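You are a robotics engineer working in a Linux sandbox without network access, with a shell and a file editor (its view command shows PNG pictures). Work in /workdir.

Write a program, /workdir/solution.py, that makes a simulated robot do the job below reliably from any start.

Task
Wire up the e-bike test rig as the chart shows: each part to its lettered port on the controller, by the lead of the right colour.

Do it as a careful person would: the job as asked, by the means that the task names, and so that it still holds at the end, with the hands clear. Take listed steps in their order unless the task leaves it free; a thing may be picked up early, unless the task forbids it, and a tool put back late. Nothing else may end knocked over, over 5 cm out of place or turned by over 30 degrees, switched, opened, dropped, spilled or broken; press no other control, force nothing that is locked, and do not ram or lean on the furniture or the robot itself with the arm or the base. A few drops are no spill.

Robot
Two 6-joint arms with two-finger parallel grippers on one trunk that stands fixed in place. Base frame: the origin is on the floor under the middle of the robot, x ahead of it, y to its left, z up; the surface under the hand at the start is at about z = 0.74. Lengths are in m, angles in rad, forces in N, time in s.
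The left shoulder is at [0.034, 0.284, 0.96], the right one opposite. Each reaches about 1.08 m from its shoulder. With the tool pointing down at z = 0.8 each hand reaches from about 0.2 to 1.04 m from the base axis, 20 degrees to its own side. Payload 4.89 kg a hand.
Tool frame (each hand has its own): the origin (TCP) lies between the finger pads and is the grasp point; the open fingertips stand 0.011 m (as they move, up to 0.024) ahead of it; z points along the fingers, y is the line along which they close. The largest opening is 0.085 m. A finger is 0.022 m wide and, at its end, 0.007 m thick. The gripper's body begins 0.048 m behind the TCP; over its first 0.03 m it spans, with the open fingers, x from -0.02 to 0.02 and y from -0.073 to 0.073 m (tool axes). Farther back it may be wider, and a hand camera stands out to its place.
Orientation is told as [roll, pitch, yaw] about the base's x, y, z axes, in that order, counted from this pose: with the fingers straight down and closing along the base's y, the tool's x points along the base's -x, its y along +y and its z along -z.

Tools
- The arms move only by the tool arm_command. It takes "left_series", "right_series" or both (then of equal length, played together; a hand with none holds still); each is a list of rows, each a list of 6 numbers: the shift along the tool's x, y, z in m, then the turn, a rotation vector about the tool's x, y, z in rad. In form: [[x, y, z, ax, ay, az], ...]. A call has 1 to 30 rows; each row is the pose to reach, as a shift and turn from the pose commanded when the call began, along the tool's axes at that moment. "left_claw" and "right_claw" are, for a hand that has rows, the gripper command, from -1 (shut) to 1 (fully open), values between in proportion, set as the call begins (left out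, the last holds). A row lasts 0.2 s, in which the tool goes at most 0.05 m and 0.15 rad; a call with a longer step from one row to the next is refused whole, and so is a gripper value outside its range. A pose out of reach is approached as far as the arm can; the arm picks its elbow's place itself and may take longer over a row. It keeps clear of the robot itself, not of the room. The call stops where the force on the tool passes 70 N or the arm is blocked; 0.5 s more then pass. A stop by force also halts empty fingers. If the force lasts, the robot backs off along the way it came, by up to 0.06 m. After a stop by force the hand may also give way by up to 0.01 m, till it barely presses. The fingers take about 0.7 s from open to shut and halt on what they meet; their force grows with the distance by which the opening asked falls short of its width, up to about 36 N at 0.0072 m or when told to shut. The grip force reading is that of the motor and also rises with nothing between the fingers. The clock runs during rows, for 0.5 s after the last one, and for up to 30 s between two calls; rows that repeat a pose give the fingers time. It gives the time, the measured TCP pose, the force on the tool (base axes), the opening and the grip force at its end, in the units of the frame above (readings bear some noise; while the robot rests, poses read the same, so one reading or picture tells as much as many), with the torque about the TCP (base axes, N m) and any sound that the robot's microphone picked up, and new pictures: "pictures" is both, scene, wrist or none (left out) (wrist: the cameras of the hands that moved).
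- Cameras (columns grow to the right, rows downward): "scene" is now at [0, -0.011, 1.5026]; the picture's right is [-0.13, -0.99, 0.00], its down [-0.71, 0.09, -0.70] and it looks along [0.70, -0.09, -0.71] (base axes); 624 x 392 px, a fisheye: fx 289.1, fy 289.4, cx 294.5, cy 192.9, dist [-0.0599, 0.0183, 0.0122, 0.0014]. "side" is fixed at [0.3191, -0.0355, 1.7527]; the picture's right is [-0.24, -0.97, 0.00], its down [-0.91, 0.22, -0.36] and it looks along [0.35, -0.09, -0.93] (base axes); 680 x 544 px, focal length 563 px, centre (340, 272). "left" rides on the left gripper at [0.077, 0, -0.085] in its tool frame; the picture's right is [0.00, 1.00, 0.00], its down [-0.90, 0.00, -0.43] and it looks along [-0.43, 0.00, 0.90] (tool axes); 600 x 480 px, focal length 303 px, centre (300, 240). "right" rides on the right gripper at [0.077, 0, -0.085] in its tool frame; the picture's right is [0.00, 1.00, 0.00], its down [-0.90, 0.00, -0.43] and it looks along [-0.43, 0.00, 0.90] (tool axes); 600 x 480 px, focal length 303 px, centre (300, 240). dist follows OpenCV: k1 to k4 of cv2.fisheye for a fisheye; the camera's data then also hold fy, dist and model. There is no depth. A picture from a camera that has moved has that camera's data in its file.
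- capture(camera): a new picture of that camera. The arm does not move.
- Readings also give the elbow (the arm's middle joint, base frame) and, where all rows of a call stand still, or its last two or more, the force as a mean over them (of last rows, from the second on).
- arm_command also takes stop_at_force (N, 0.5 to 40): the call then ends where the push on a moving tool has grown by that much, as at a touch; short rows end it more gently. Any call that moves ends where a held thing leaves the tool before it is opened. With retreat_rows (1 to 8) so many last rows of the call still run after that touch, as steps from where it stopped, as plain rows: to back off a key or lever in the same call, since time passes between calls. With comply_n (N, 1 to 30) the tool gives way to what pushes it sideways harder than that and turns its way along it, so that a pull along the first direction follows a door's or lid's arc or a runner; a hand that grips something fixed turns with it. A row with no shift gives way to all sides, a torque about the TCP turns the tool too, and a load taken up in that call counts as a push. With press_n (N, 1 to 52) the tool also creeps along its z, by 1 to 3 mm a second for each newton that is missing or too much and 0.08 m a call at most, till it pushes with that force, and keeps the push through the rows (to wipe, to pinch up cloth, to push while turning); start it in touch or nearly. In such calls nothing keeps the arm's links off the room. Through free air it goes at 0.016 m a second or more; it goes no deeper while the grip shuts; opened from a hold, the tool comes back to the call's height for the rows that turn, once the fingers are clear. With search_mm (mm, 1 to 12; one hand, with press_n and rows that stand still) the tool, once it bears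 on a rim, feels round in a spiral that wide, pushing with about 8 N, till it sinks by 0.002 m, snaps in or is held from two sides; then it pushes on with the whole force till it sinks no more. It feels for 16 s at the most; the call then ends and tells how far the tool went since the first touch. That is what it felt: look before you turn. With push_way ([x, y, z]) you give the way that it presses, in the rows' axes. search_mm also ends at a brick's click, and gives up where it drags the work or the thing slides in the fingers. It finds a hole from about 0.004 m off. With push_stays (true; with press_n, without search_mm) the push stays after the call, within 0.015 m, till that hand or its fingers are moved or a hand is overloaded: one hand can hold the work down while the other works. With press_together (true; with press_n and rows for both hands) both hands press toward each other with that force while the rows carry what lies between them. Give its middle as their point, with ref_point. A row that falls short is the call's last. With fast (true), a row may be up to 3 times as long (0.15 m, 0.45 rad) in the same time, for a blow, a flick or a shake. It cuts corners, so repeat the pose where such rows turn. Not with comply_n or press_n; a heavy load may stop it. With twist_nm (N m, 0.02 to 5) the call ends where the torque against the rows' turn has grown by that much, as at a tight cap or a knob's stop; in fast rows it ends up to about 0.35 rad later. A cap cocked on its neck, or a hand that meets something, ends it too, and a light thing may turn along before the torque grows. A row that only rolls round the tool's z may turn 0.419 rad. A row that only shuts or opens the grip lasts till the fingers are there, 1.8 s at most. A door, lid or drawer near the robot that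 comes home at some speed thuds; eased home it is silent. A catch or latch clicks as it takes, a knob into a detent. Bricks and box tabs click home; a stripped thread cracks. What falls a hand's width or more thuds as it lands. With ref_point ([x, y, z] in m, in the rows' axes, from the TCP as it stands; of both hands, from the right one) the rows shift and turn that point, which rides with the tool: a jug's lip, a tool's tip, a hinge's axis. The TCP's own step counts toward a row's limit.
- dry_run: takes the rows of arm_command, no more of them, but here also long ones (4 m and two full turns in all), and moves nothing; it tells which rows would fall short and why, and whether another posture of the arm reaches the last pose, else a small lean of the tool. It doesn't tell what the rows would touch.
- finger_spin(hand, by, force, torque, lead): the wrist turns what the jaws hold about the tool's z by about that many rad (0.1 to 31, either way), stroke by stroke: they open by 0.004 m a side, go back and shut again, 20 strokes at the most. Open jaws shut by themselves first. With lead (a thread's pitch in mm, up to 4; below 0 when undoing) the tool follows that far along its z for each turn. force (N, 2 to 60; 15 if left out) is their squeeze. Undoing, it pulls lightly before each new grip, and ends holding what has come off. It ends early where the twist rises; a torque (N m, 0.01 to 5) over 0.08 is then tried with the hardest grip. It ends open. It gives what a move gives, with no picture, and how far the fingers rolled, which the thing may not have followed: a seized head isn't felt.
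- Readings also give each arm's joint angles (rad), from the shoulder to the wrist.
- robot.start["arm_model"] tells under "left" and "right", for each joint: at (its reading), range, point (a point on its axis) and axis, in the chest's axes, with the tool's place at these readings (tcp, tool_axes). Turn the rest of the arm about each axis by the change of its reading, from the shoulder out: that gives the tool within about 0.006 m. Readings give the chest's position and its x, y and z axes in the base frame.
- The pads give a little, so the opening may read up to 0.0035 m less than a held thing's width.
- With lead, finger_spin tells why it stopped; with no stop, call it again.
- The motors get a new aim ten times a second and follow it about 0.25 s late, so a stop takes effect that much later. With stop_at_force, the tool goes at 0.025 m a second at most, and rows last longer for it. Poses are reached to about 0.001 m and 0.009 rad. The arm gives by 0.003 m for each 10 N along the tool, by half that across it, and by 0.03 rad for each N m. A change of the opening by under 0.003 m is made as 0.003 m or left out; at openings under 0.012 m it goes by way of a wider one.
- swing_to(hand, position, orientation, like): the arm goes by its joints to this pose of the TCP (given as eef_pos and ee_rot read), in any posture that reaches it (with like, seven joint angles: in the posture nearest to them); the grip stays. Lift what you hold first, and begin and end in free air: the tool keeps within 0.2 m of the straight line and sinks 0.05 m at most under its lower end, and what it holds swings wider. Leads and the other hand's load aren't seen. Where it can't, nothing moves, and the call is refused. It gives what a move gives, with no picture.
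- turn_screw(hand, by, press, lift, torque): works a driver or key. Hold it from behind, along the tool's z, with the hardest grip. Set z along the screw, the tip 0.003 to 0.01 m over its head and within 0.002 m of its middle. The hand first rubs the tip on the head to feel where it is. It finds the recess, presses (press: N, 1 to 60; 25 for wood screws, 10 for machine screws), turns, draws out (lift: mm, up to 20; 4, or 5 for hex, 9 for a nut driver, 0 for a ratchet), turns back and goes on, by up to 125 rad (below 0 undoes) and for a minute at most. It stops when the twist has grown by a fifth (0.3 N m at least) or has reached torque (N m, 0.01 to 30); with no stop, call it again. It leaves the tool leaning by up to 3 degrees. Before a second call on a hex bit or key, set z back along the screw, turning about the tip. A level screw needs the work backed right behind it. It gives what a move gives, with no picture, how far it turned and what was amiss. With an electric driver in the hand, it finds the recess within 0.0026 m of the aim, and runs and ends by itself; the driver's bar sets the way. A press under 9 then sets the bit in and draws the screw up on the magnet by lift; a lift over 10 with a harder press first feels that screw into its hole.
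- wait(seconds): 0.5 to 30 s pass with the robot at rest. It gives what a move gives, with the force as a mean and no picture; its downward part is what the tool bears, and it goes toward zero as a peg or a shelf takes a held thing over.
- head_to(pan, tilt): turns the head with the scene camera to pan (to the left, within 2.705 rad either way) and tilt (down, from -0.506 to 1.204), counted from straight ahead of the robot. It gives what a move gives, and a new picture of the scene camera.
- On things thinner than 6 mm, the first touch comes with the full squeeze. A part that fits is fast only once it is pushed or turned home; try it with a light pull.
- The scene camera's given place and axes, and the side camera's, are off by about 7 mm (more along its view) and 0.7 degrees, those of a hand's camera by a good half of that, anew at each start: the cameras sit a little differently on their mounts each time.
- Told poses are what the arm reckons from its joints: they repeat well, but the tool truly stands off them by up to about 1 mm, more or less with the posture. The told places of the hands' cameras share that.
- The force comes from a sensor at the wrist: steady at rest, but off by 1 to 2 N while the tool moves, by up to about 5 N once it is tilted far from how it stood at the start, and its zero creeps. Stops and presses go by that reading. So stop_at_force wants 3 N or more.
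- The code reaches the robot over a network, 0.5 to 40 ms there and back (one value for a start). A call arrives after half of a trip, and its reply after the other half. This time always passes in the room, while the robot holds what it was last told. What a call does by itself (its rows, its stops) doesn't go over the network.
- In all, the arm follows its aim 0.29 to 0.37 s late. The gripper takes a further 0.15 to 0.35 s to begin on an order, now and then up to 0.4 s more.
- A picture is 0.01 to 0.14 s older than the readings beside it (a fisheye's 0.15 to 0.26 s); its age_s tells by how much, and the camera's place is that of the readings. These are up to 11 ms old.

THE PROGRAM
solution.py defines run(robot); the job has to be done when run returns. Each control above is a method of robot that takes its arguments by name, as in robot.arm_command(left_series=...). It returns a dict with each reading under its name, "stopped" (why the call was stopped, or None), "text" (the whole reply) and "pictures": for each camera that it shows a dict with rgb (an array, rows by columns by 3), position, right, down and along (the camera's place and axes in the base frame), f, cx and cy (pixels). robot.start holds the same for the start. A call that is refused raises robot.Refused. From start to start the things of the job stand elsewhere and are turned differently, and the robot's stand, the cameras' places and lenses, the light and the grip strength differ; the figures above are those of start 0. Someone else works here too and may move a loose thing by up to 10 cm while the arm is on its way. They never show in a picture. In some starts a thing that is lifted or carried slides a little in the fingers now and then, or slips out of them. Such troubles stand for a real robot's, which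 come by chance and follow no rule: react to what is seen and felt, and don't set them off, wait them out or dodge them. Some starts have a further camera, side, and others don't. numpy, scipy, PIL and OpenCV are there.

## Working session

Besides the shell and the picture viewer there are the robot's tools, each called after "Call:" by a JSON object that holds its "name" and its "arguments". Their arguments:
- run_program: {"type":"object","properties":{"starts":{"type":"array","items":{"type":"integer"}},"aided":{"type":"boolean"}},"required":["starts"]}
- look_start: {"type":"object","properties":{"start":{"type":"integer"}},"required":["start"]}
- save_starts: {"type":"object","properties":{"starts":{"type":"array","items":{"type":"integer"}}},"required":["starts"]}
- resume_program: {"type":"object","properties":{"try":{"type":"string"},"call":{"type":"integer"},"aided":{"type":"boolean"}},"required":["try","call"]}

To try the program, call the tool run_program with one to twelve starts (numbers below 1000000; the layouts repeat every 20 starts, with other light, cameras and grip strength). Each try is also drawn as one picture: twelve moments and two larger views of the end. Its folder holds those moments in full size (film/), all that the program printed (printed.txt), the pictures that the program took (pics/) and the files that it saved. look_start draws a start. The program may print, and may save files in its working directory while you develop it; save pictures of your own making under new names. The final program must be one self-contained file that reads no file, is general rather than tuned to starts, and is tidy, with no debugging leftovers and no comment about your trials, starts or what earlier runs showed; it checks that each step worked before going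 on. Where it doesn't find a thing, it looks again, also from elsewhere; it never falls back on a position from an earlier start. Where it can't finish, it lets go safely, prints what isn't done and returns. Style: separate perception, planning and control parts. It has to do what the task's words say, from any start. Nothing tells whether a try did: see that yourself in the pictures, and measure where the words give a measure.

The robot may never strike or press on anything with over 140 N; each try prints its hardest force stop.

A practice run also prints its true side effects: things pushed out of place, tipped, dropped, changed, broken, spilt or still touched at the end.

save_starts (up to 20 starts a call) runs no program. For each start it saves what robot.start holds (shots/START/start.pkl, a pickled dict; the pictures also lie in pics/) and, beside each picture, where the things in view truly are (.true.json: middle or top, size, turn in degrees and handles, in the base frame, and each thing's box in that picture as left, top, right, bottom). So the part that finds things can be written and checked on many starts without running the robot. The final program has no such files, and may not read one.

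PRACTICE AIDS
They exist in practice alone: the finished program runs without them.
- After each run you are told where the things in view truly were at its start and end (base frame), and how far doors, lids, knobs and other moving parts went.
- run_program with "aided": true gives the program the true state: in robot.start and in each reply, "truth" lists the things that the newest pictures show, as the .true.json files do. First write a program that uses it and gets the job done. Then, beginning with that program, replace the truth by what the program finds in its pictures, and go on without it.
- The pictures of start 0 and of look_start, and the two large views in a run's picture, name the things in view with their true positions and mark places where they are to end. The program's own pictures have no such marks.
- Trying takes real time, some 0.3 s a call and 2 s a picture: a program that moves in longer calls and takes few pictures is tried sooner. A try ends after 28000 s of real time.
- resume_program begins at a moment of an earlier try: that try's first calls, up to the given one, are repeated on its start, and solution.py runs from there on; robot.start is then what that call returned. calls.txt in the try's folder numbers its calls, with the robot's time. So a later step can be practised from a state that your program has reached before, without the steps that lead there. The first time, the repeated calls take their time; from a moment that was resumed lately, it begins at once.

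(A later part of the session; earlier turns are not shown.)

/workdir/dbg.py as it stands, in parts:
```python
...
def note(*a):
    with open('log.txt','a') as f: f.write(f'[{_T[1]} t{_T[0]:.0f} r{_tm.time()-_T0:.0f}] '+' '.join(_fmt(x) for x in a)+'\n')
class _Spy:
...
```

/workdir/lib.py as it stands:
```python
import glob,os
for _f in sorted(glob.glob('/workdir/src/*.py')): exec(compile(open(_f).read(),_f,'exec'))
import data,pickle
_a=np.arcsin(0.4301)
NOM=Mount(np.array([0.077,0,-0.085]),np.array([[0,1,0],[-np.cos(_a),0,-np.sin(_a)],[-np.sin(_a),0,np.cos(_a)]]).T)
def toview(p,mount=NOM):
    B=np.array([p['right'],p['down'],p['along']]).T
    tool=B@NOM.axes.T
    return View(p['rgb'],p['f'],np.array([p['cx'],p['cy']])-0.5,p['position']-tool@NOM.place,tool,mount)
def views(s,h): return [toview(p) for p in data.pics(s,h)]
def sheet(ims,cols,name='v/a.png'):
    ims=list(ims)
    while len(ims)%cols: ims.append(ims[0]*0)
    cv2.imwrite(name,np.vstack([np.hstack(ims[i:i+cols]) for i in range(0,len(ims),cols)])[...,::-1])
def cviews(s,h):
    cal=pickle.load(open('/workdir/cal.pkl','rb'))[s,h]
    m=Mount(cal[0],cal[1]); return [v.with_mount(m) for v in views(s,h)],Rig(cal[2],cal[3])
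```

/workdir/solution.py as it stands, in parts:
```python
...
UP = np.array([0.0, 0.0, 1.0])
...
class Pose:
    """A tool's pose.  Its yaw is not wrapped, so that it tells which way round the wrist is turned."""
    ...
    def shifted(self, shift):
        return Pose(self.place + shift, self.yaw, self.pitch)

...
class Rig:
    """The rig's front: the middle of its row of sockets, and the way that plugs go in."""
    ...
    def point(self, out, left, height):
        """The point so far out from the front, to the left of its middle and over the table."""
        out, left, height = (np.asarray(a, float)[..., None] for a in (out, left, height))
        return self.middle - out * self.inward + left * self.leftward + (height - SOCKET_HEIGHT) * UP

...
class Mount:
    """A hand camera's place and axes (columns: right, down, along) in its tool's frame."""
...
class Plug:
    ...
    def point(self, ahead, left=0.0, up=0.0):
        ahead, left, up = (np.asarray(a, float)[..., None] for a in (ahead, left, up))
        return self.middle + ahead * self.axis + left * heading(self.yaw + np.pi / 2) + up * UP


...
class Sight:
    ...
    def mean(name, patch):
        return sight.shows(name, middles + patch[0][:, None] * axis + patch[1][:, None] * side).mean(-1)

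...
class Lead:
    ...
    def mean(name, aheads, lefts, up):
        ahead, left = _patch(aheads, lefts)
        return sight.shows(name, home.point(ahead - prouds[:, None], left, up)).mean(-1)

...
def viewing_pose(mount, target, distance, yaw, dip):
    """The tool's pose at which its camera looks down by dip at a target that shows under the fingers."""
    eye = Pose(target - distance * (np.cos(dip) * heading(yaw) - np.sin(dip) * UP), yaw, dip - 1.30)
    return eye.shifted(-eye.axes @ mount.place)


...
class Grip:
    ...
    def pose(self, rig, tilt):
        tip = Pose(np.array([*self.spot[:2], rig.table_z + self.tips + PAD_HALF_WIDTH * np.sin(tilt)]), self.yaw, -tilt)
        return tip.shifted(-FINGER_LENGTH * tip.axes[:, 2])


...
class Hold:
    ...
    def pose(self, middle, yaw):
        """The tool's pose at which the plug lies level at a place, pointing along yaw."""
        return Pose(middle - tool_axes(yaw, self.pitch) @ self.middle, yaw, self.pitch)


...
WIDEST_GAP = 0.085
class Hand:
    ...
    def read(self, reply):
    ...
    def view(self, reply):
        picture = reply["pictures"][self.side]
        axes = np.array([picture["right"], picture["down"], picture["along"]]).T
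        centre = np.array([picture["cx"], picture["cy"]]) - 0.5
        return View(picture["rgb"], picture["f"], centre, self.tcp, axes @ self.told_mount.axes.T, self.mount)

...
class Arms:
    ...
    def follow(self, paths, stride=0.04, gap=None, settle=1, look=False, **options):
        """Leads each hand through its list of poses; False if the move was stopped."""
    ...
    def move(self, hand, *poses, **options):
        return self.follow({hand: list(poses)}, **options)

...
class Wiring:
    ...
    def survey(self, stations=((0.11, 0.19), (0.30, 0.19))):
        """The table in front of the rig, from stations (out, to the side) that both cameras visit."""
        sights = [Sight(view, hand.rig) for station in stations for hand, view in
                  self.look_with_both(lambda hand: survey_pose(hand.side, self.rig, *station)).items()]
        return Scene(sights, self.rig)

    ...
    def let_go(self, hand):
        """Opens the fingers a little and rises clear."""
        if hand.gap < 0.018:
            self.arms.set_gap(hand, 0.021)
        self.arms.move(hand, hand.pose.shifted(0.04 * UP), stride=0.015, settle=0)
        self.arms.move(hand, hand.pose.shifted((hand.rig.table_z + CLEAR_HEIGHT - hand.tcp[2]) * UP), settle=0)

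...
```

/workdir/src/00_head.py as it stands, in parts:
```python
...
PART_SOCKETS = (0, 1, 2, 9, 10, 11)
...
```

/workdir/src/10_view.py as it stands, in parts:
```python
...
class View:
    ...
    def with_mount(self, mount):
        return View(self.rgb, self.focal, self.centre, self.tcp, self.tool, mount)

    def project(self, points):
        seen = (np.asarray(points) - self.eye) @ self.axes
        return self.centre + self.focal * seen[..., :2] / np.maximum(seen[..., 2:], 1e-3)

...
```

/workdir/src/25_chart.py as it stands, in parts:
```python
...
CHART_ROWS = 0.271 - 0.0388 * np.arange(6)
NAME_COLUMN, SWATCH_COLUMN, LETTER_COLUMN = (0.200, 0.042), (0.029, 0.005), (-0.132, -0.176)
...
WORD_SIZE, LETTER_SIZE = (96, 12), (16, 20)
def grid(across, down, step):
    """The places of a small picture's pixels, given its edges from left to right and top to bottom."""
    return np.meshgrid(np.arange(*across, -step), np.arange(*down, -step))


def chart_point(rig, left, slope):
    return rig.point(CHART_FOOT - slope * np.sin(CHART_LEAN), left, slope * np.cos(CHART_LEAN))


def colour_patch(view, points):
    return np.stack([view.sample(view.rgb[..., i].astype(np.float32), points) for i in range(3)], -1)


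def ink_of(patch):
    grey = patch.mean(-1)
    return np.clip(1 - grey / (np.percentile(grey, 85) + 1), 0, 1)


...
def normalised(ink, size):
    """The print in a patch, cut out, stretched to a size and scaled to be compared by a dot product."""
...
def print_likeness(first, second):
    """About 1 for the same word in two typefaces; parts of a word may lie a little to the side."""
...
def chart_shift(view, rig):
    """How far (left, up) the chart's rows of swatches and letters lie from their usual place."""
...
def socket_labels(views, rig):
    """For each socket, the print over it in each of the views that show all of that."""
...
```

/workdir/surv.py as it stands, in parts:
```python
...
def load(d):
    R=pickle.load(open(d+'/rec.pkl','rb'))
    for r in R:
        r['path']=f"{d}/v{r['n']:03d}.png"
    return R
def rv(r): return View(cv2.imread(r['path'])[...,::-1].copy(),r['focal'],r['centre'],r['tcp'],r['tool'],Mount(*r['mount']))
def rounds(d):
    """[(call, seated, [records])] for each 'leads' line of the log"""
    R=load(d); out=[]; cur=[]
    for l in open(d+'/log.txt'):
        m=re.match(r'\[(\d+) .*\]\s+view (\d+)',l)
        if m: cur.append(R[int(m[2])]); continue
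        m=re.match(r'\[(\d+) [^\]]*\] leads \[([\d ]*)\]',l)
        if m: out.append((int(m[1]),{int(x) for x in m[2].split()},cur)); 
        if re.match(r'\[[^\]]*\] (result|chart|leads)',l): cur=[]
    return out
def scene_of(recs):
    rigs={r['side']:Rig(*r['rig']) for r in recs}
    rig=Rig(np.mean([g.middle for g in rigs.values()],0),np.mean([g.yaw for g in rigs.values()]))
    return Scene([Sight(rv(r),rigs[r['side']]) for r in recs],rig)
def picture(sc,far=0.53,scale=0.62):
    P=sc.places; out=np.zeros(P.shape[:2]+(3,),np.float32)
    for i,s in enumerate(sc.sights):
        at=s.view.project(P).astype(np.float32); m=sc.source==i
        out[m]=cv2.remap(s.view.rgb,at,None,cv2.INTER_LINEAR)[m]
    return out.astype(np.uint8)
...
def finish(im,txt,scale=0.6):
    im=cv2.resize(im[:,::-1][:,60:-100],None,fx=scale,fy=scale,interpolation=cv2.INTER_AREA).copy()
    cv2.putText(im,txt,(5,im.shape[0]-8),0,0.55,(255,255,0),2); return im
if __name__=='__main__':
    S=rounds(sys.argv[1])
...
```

View /workdir/v/a.png

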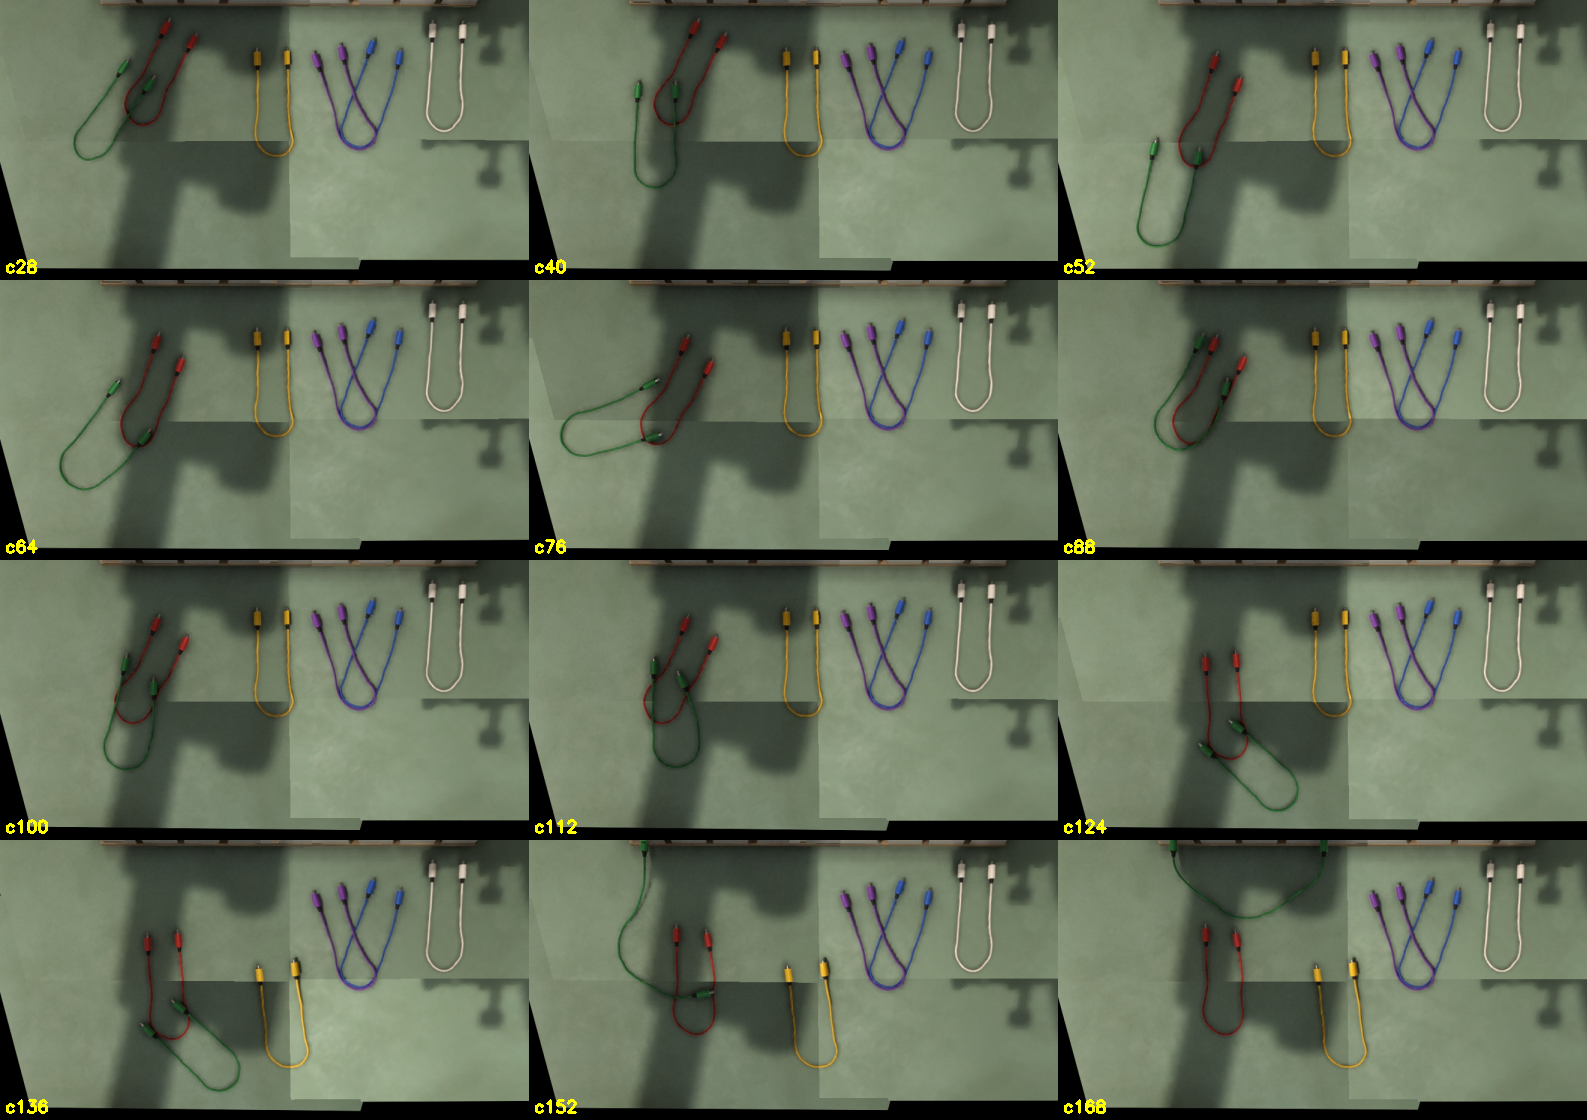

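```bash
cd /workdir; cat > mkres.py <<'EOF'
# mkres.py rundir call body.py : solution.py that resumes with the run's calibration; body defines go(w, robot)
import sys,pickle,glob,re,numpy as np
d,call,body=sys.argv[1],int(sys.argv[2]),sys.argv[3]
R=pickle.load(open(d+'/rec.pkl','rb'))
cal={}
for r in R:
    if r['rig']: cal[r['side']]=(r['mount'][0].tolist(),r['mount'][1].tolist(),r['rig'][0].tolist(),float(r['rig'][1]))
seated=[]
for l in open(d+'/log.txt'):
    m=re.match(r'\[(\d+) [^\]]*\] leads \[([\d ]*)\]',l)
    if m:
        seated=[int(x) for x in m[2].split()] if (int(m[1])<=call+2) else seated
src=''.join(open(f).read() for f in sorted(glob.glob('src/*.py')))+open('dbg.py').read()
src+=f'''
_CAL={cal!r}
{open(body).read()}
def run(robot):
    robot=_Spy(robot)
    robot.start=robot.arm_command(left_series=[[0.0]*6],right_series=[[0.0]*6],pictures='wrist')
    w=Wiring(robot)
    for h in w.hands:
        c=_CAL[h.side]; h.mount=Mount(np.array(c[0]),np.array(c[1])); h.rig=Rig(np.array(c[2]),c[3])
    w.rig=Rig(np.mean([h.rig.middle for h in w.hands],axis=0),np.mean([h.rig.yaw for h in w.hands]))
    w.chart={{'green': (0, 4), 'yellow': (1, 3), 'red': (2, 6), 'blue': (5, 9), 'white': (8, 10), 'purple': (7, 11)}}
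    w.seated=set({seated!r})
    go(w,robot)
'''
open('solution.py','w').write(src); print('seated',seated)
EOF
cat > e1.py <<'EOF'
def go(w,robot):
    A=w.arms; L,Rh=A.hands['left'],A.hands['right']; rig=w.rig
    p0=L.pose; plugs=np.array([0.6325,0.285,rig.table_z]); d=plugs-p0.place; d[2]=0; n=np.linalg.norm(d); d/=n
    # the right camera watches from the side
    eye=viewing_pose(Rh.mount,np.array([0.56,0.33,0.84]),0.33,1.0,0.5)
    def shot():
        A.follow({Rh:[eye]},look=True,gap=WIDEST_GAP); Rh.view(A.reply)
    shot()
    R=0.19
    for a in (0.3,0.6,0.9,1.2,1.57):
        A.move(L,p0.shifted(R*(1-np.cos(a))*d+R*np.sin(a)*UP),stride=0.015); shot()
    top=L.pose.shifted(0.06*UP); A.move(L,top,stride=0.015); shot()
    note('force',L.force,L.gap)
    goal=Pose(rig.point(0.26,0.42,0)*[1,1,0]+top.place*UP,np.pi/2)
    A.move(L,goal,stride=0.015); shot()
    for a in (1.57,1.2,0.9,0.6,0.3,0.02):
        A.move(L,Pose(goal.place*[1,1,0]-R*np.cos(a)*rig.inward+(p0.place[2]+R*np.sin(a))*UP,goal.yaw),stride=0.015)
        if a in (1.57,0.9,0.3): shot()
    w.let_go(L); w.survey(); note('leads',[])
EOF
python mkres.py runs/011_start42 34 e1.py
```

```text
seated []
```

Call:
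{"name": "resume_program", "arguments": {"try": "011_start42", "call": 34}}

```text
start 42: the program ran to its end; ended at 136 s after 30 calls; force stops 0; side effects: none; picture: runs/012_start42/film.png
truly, at the start (base frame, m): green lead middle [0.537, 0.35, 0.744]; green plug middle [0.65, 0.31, 0.746], turned -124.0 degrees; green plug middle [0.615, 0.259, 0.747], turned -123.0 degrees; yellow lead middle [0.552, 0.01, 0.743]; yellow plug middle [0.667, 0.044, 0.746], turned -88.0 degrees; yellow plug middle [0.669, -0.016, 0.746], turned -88.0 degrees; red lead middle [0.611, 0.253, 0.743]; red plug middle [0.727, 0.227, 0.746], turned -117.0 degrees; red plug middle [0.699, 0.173, 0.746], turned -117.0 degrees; blue lead middle [0.57, -0.176, 0.743]; blue plug middle [0.689, -0.185, 0.746], turned -110.0 degrees; blue plug middle [0.668, -0.241, 0.746], turned -101.0 degrees; white lead middle [0.606, -0.333, 0.743]; white plug middle [0.722, -0.307, 0.746], turned -92.0 degrees; white plug middle [0.72, -0.367, 0.746], turned -92.0 degrees; purple lead middle [0.561, -0.14, 0.744]
truly, at the end (base frame, m): green lead middle [0.396, 0.406, 0.743]; green plug middle [0.505, 0.44, 0.747], turned -96.0 degrees; green plug middle [0.516, 0.368, 0.747], turned -90.0 degrees; yellow lead middle [0.552, 0.01, 0.743]; yellow plug middle [0.667, 0.044, 0.746], turned -88.0 degrees; yellow plug middle [0.669, -0.016, 0.746], turned -88.0 degrees; red lead middle [0.611, 0.253, 0.743]; red plug middle [0.727, 0.227, 0.746], turned -117.0 degrees; red plug middle [0.699, 0.173, 0.746], turned -117.0 degrees; blue lead middle [0.57, -0.176, 0.743]; blue plug middle [0.689, -0.185, 0.746], turned -110.0 degrees; blue plug middle [0.668,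 -0.241, 0.746], turned -101.0 degrees; white lead middle [0.606, -0.333, 0.743]; white plug middle [0.722, -0.307, 0.746], turned -92.0 degrees; white plug middle [0.72, -0.367, 0.746], turned -92.0 degrees; purple lead middle [0.561, -0.14, 0.744]
```

```bash
cd /workdir; grep -v view runs/012_start42/log.txt; python -c "
from surv import *
R=load('runs/012_start42')
ims=[cv2.resize(rv(r).rgb,(400,320),interpolation=cv2.INTER_AREA) for r in R[:11]]
ims.append(cv2.resize(finish(picture(scene_of(R[-4:])),''),(400,320)))
sheet(ims,4)"
```

```text
[14 t109 r79] force [-0.4 -0.4 -0.5] 0.0024
[23 t124 r104]    ! [] stopped in row 5 (left hand): the held thing left the tool; the commanded pose is now the measured one
[30 t136 r118] leads []
```

View /workdir/v/a.png

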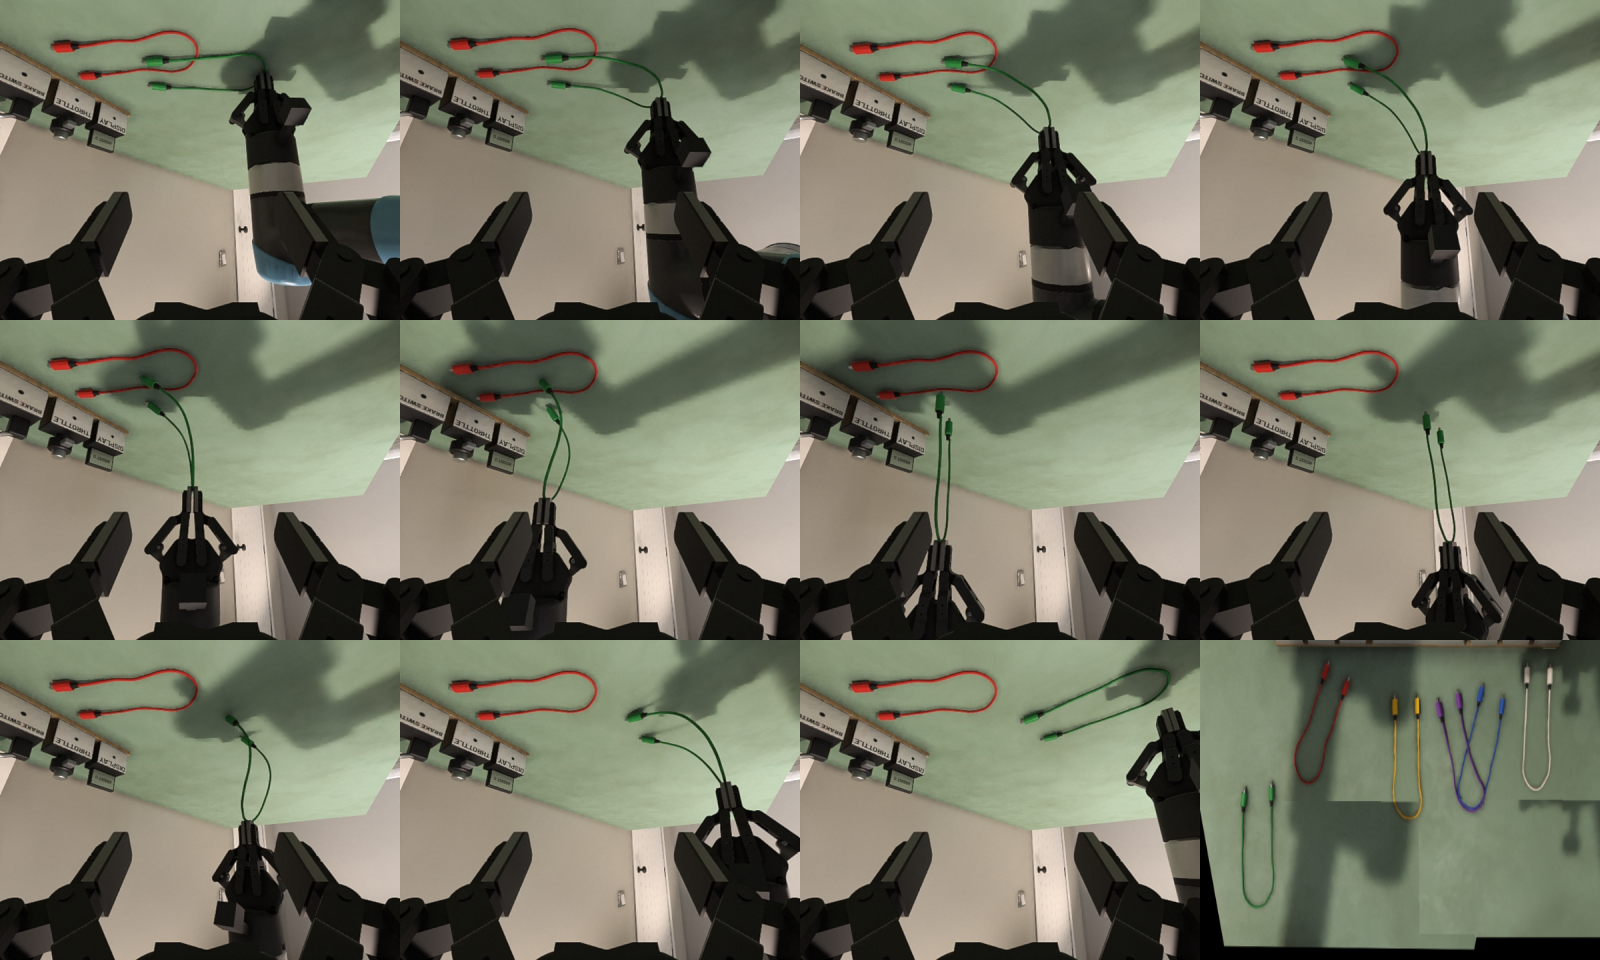

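```bash
cd /workdir; python - <<'EOF'
import re
for s in (42,43,44,45):
    o=[]
    for l in open(f'runs/011_start{s}/log.txt'):
        m=re.search(r'close <(\w+) ([-\d.]+) ([-\d.]+) (-?\d+)d.*grip\(([-\d.]+) ([-\d.]+)',l)
        if m:
            col=m[1]; off=((float(m[2])-float(m[5]))**2+(float(m[3])-float(m[6]))**2)**.5; off=min((.002,.005,.011),key=lambda a:abs(a-off)); yaw=m[4]
        m=re.search(r'push \{\} (\w+) \[\s*([-\d.]+)\s+([-\d.]+)\s+([-\d.]+)\s*\] \[\s*([-\d.]+)\s+([-\d.]+)\s+([-\d.]+)',l)
        if m: o.append(f"{col[:3]}({yaw}) {m[1][0]} {1000*(float(m[2])-0.0135-off):.1f} F{float(m[5]):.0f},{float(m[6]):.0f},{float(m[7]):.0f}")
    print(s,' | '.join(o))
EOF
grep -n -e 'view' -e chart runs/011_start44/log.txt | head -24 | tr '\n' ';' | sed 's/ t[0-9]* r[0-9]*//g' | cut -c1-900
python -c "
from surv import *
R=load('runs/011_start44')
sheet([rv(R[i]).rgb for i in (4,5,10,13,16,19)],3)"
```

```text
42 gre(46) T -3.8 F-17,1,3 | gre(-79) T -2.4 F-19,3,4 | red(1) T -2.4 F-19,2,4 | red(31) T -0.8 F-18,4,4 | yel(8) T -3.1 F-20,2,4 | yel(74) T -0.8 F-21,2,5
43 pur(29) T -2.7 F-20,-3,4 | pur(-3) T -1.9 F-17,0,4 | whi(-39) T -1.6 F-14,-1,3 | whi(95) T -4.7 F-19,-1,4 | blu(8) T -2.0 F-18,-1,4 | blu(74) T -3.3 F-17,-4,4 | gre(-27) T -0.2 F-17,-1,3 | gre(-40) T -3.2 F-20,2,4 | red(10) T -2.1 F-17,-1,4 | red(-55) T -3.8 F-19,4,6 | yel(-2) T -2.4 F-20,2,5 | yel(59) F -0.0 F-21,-1,3 | yel(59) F -0.4 F-22,-2,4
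44 pur(-3) T -1.0 F-18,-0,5 | pur(63) T -2.5 F-20,-2,4 | whi(38) T -1.5 F-20,0,6 | whi(65) T -3.2 F-18,-1,4 | red(-15) T -1.5 F-18,1,3 | red(-79) T -2.3 F-19,2,3 | gre(5) T -1.9 F-18,-0,4 | gre(-2) T -1.1 F-17,2,3 | blu(-2) T -3.2 F-19,-0,4 | blu(88) T -3.6 F-19,-2,3 | yel(-1) T -2.8 F-18,2,3 | yel(94) T -0.3 F-19,-2,2
45 red(14) T -1.9 F-17,-3,4 | red(53) T -1.7 F-16,2,3 | gre(-35) T -2.0 F-17,1,4 | gre(-59) T -1.0 F-18,3,2 | yel(7) T -2.7 F-20,3,5 | yel(84) T -0.5 F-22,2,5 | blu(-21) T -0.9 F-19,-2,5 | blu(-18) T 2.3 F-20,-3,4 | whi(4) T -1.2 F-16,1,4 | whi(-53) T -1.8 F-16,-2,4 | pur(-29) T -2.2 F-16,-2,4 | pur(-132) T -2.2 F-16,1,3
1:[1]    view 0 left;2:[1]    view 1 right;3:[2]    view 2 left;4:[2]    view 3 right;5:[3]    view 4 left;6:[3]    view 5 right;7:[4]    view 6 left;8:[4]    view 7 right;9:[5]    view 8 left;10:[5]    view 9 right;17:[17]    view 10 left;18:[17] chart None [1.3362 0.5768094 0.0000 0.0000 0.0000];19:[18]    view 11 left;20:[18]    view 12 right;21:[20]    view 13 right;22:[20] chart None [1.3548 0.09118748 0.0000 0.0000 0.0000];23:[21]    view 14 left;24:[21]    view 15 right;25:[23]    view 16 left;26:[23] chart None [1.3390 0.4815073 0.0000 0.0000 0.0000];27:[24]    view 17 left;28:[24]    view 18 right;29:[26]    view 19 right;30:[26] chart {'green': (0, 4), 'yellow': (1, 3), 'red': (2, 6), 'blue': (5, 9), 'white': (8, 10), 'purple': (7, 11)} [1.3623 0.15169573 0.43791866 0.0000 0.0000];
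```

View /workdir/v/a.png

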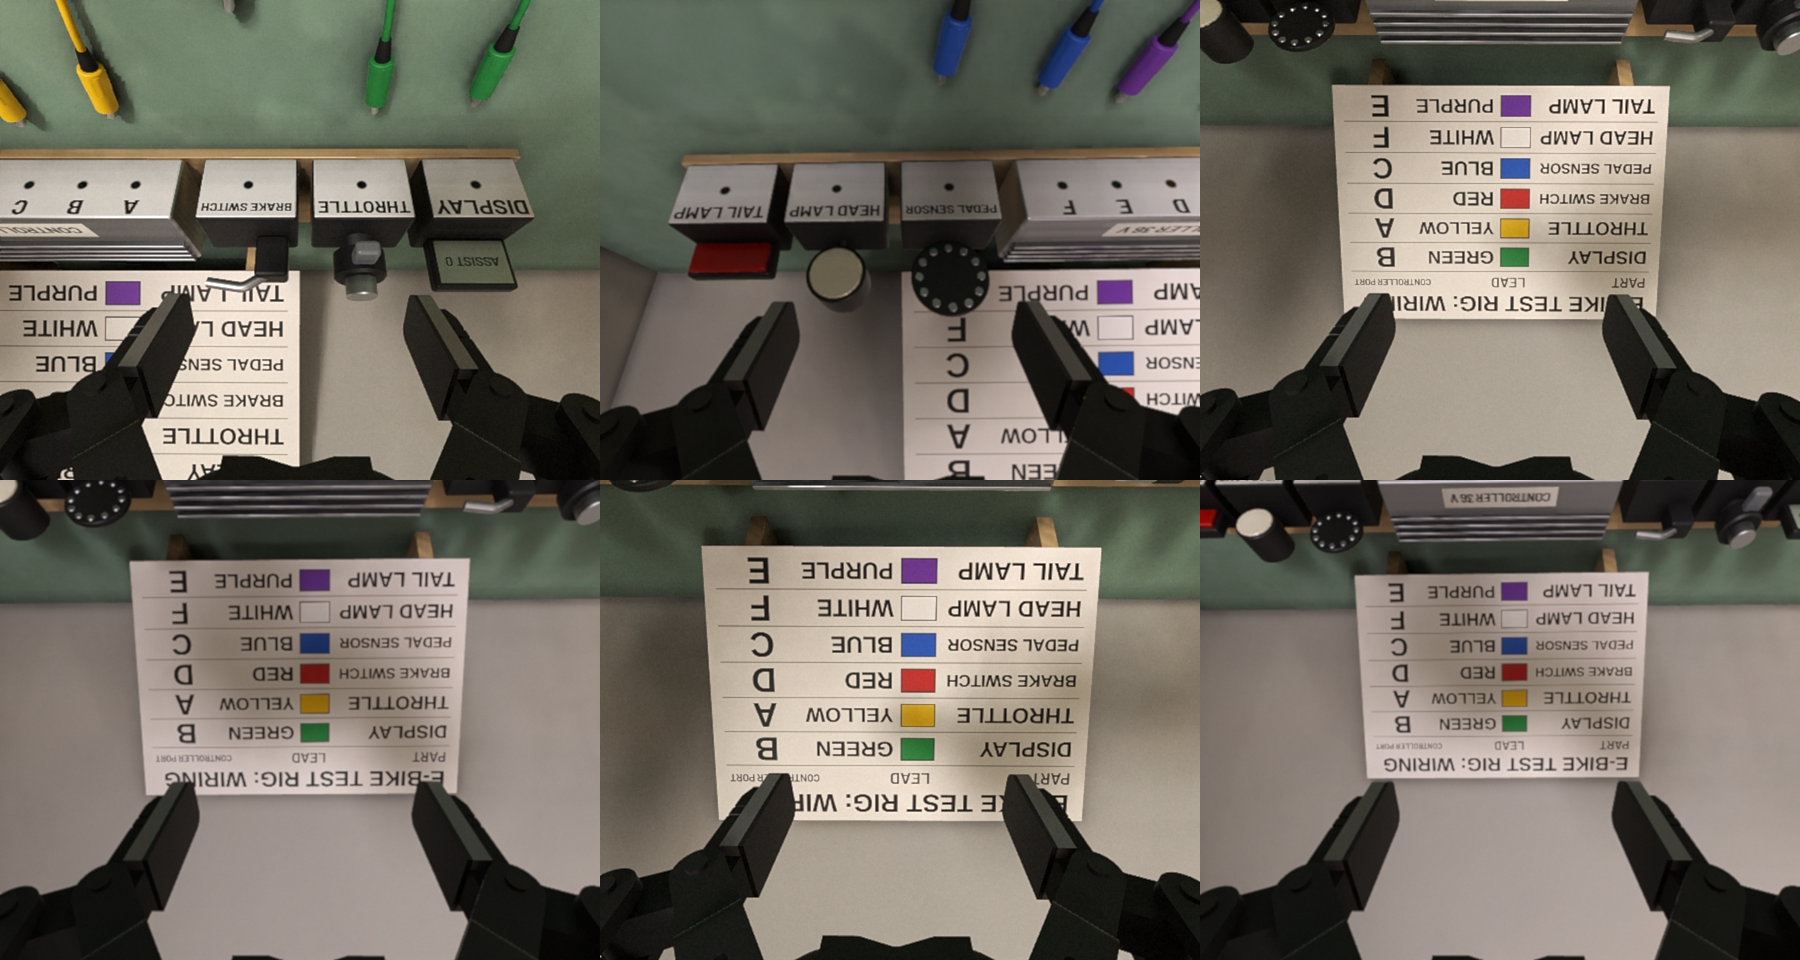

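```bash
cd /workdir; python -c "
from surv import *
R=load('runs/011_start44'); rig=Rig(*[r for r in R if r['rig'] and r['side']=='left'][-1]['rig']); m=Mount(*[r for r in R if r['side']=='left'][-1]['mount'])
ims=[]
for i in (2,4,6):
    v=rv(R[i]).with_mount(m); c=v.project(rig.point(-0.02,0.255,0.09)); S=4
    im=cv2.warpAffine(v.rgb,np.array([[-S,0,300+S*c[0]],[0,-S,300+S*c[1]]]),(600,600),flags=cv2.INTER_CUBIC)
    for o in (0,-0.02,-0.04):
        for h in (0.06,0.08,0.10,0.12,0.14):
            p=300-S*(v.project(rig.point(o,0.255,h))-c); cv2.circle(im,tuple(int(x) for x in p),3,[(255,0,0),(0,255,0),(0,128,255)][int(round(-o/0.02))],-1)
    ims.append(im)
sheet(ims,3)"
```

```text
(no output)
```

View /workdir/v/a.png

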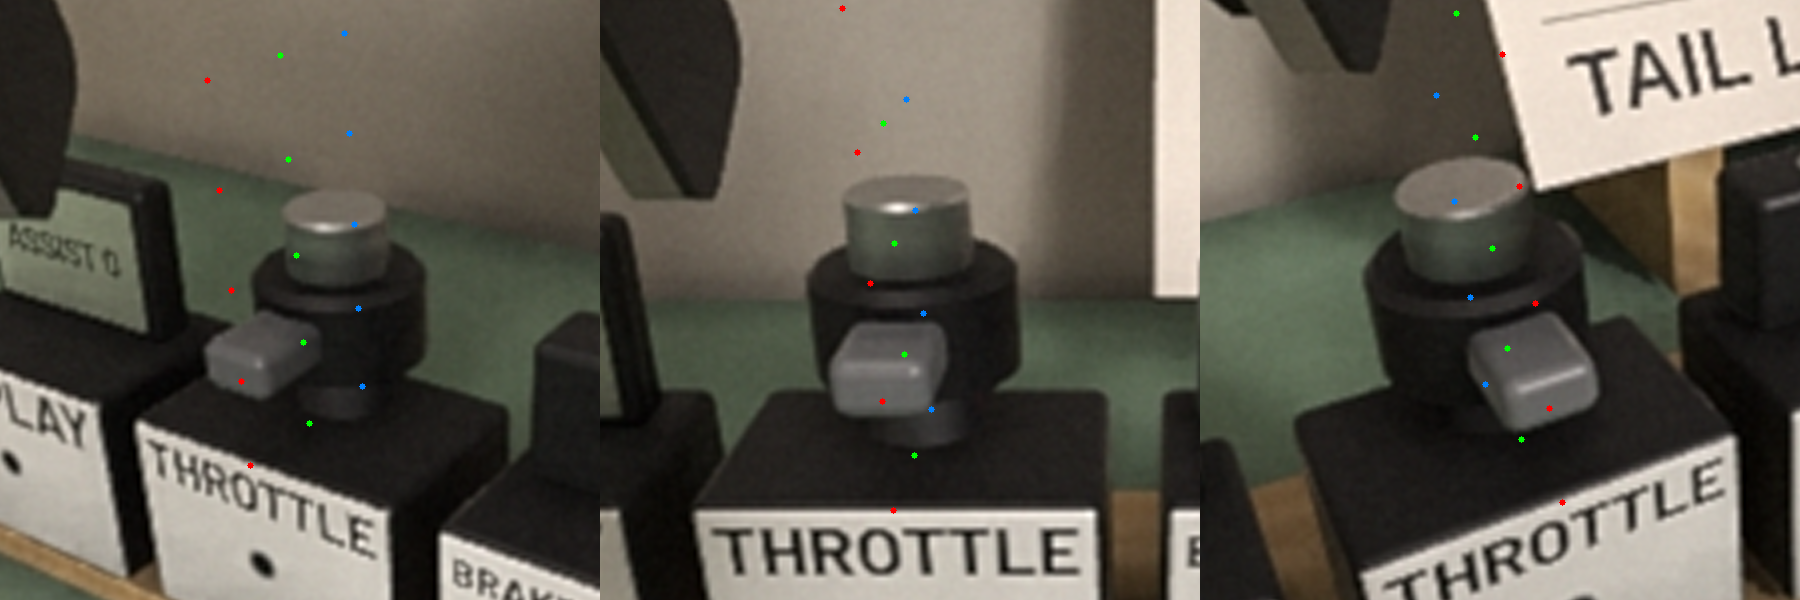

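```bash
cd /workdir; cat > t_chart2.py <<'EOF'
from surv import *
def chart_inputs(d):
    R=load(d); cal={r['side']:(Mount(*r['mount']),Rig(*r['rig'])) for r in R if r['rig']}
    rig=Rig(np.mean([c[1].middle for c in cal.values()],0),np.mean([c[1].yaw for c in cal.values()]))
    log=open(d+'/log.txt').read().split('\n'); charts=[]; n=None
    for l in log:
        m=re.search(r'view (\d+)',l)
        if m: n=int(m[1])
        if '] chart' in l: charts.append(n)
    V=lambda i: rv(R[i]).with_mount(cal[R[i]['side']][0])
    return rig,[V(i) for i in charts],[V(i) for i in range(2,charts[-1]) if i not in charts and i not in (8,9)]
if __name__=='__main__':
    rig,cv,lv=chart_inputs('runs/011_start44'); ims=[]
    labels=socket_labels(lv,rig)
    for v in cv:
        left,up=chart_shift(v,rig); col=[]
        for row in CHART_ROWS:
            lefts,slopes=grid(NAME_COLUMN,(row+0.0165,row-0.0165),0.0007)
            p=colour_patch(v,chart_point(rig,lefts+left,slopes+up)); n=normalised(ink_of(p),WORD_SIZE)
            col.append(p.astype(np.uint8)); col.append(np.repeat(cv2.resize(np.clip(128+n*2000,0,255),(p.shape[1],30))[...,None],3,2).astype(np.uint8))
        ims.append(np.vstack(col))
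        print(np.round([[max(print_likeness(normalised(ink_of(colour_patch(v,chart_point(rig,*(np.array(grid(NAME_COLUMN,(row+0.0165,row-0.0165),0.0007))+np.array([left,up])[:,None,None])))),WORD_SIZE),l) for l in labels[s]) for s in PART_SOCKETS] for row in CHART_ROWS],2).diagonal())
    sheet(ims,4)
EOF
python t_chart2.py
```

```text
[0.94 0.92 0.88 0.85 0.87 0.89]
[0.86 0.78 0.29 0.63 0.8  0.87]
[0.94 0.93 0.86 0.84 0.86 0.88]
[0.87 0.84 0.28 0.58 0.82 0.87]
```

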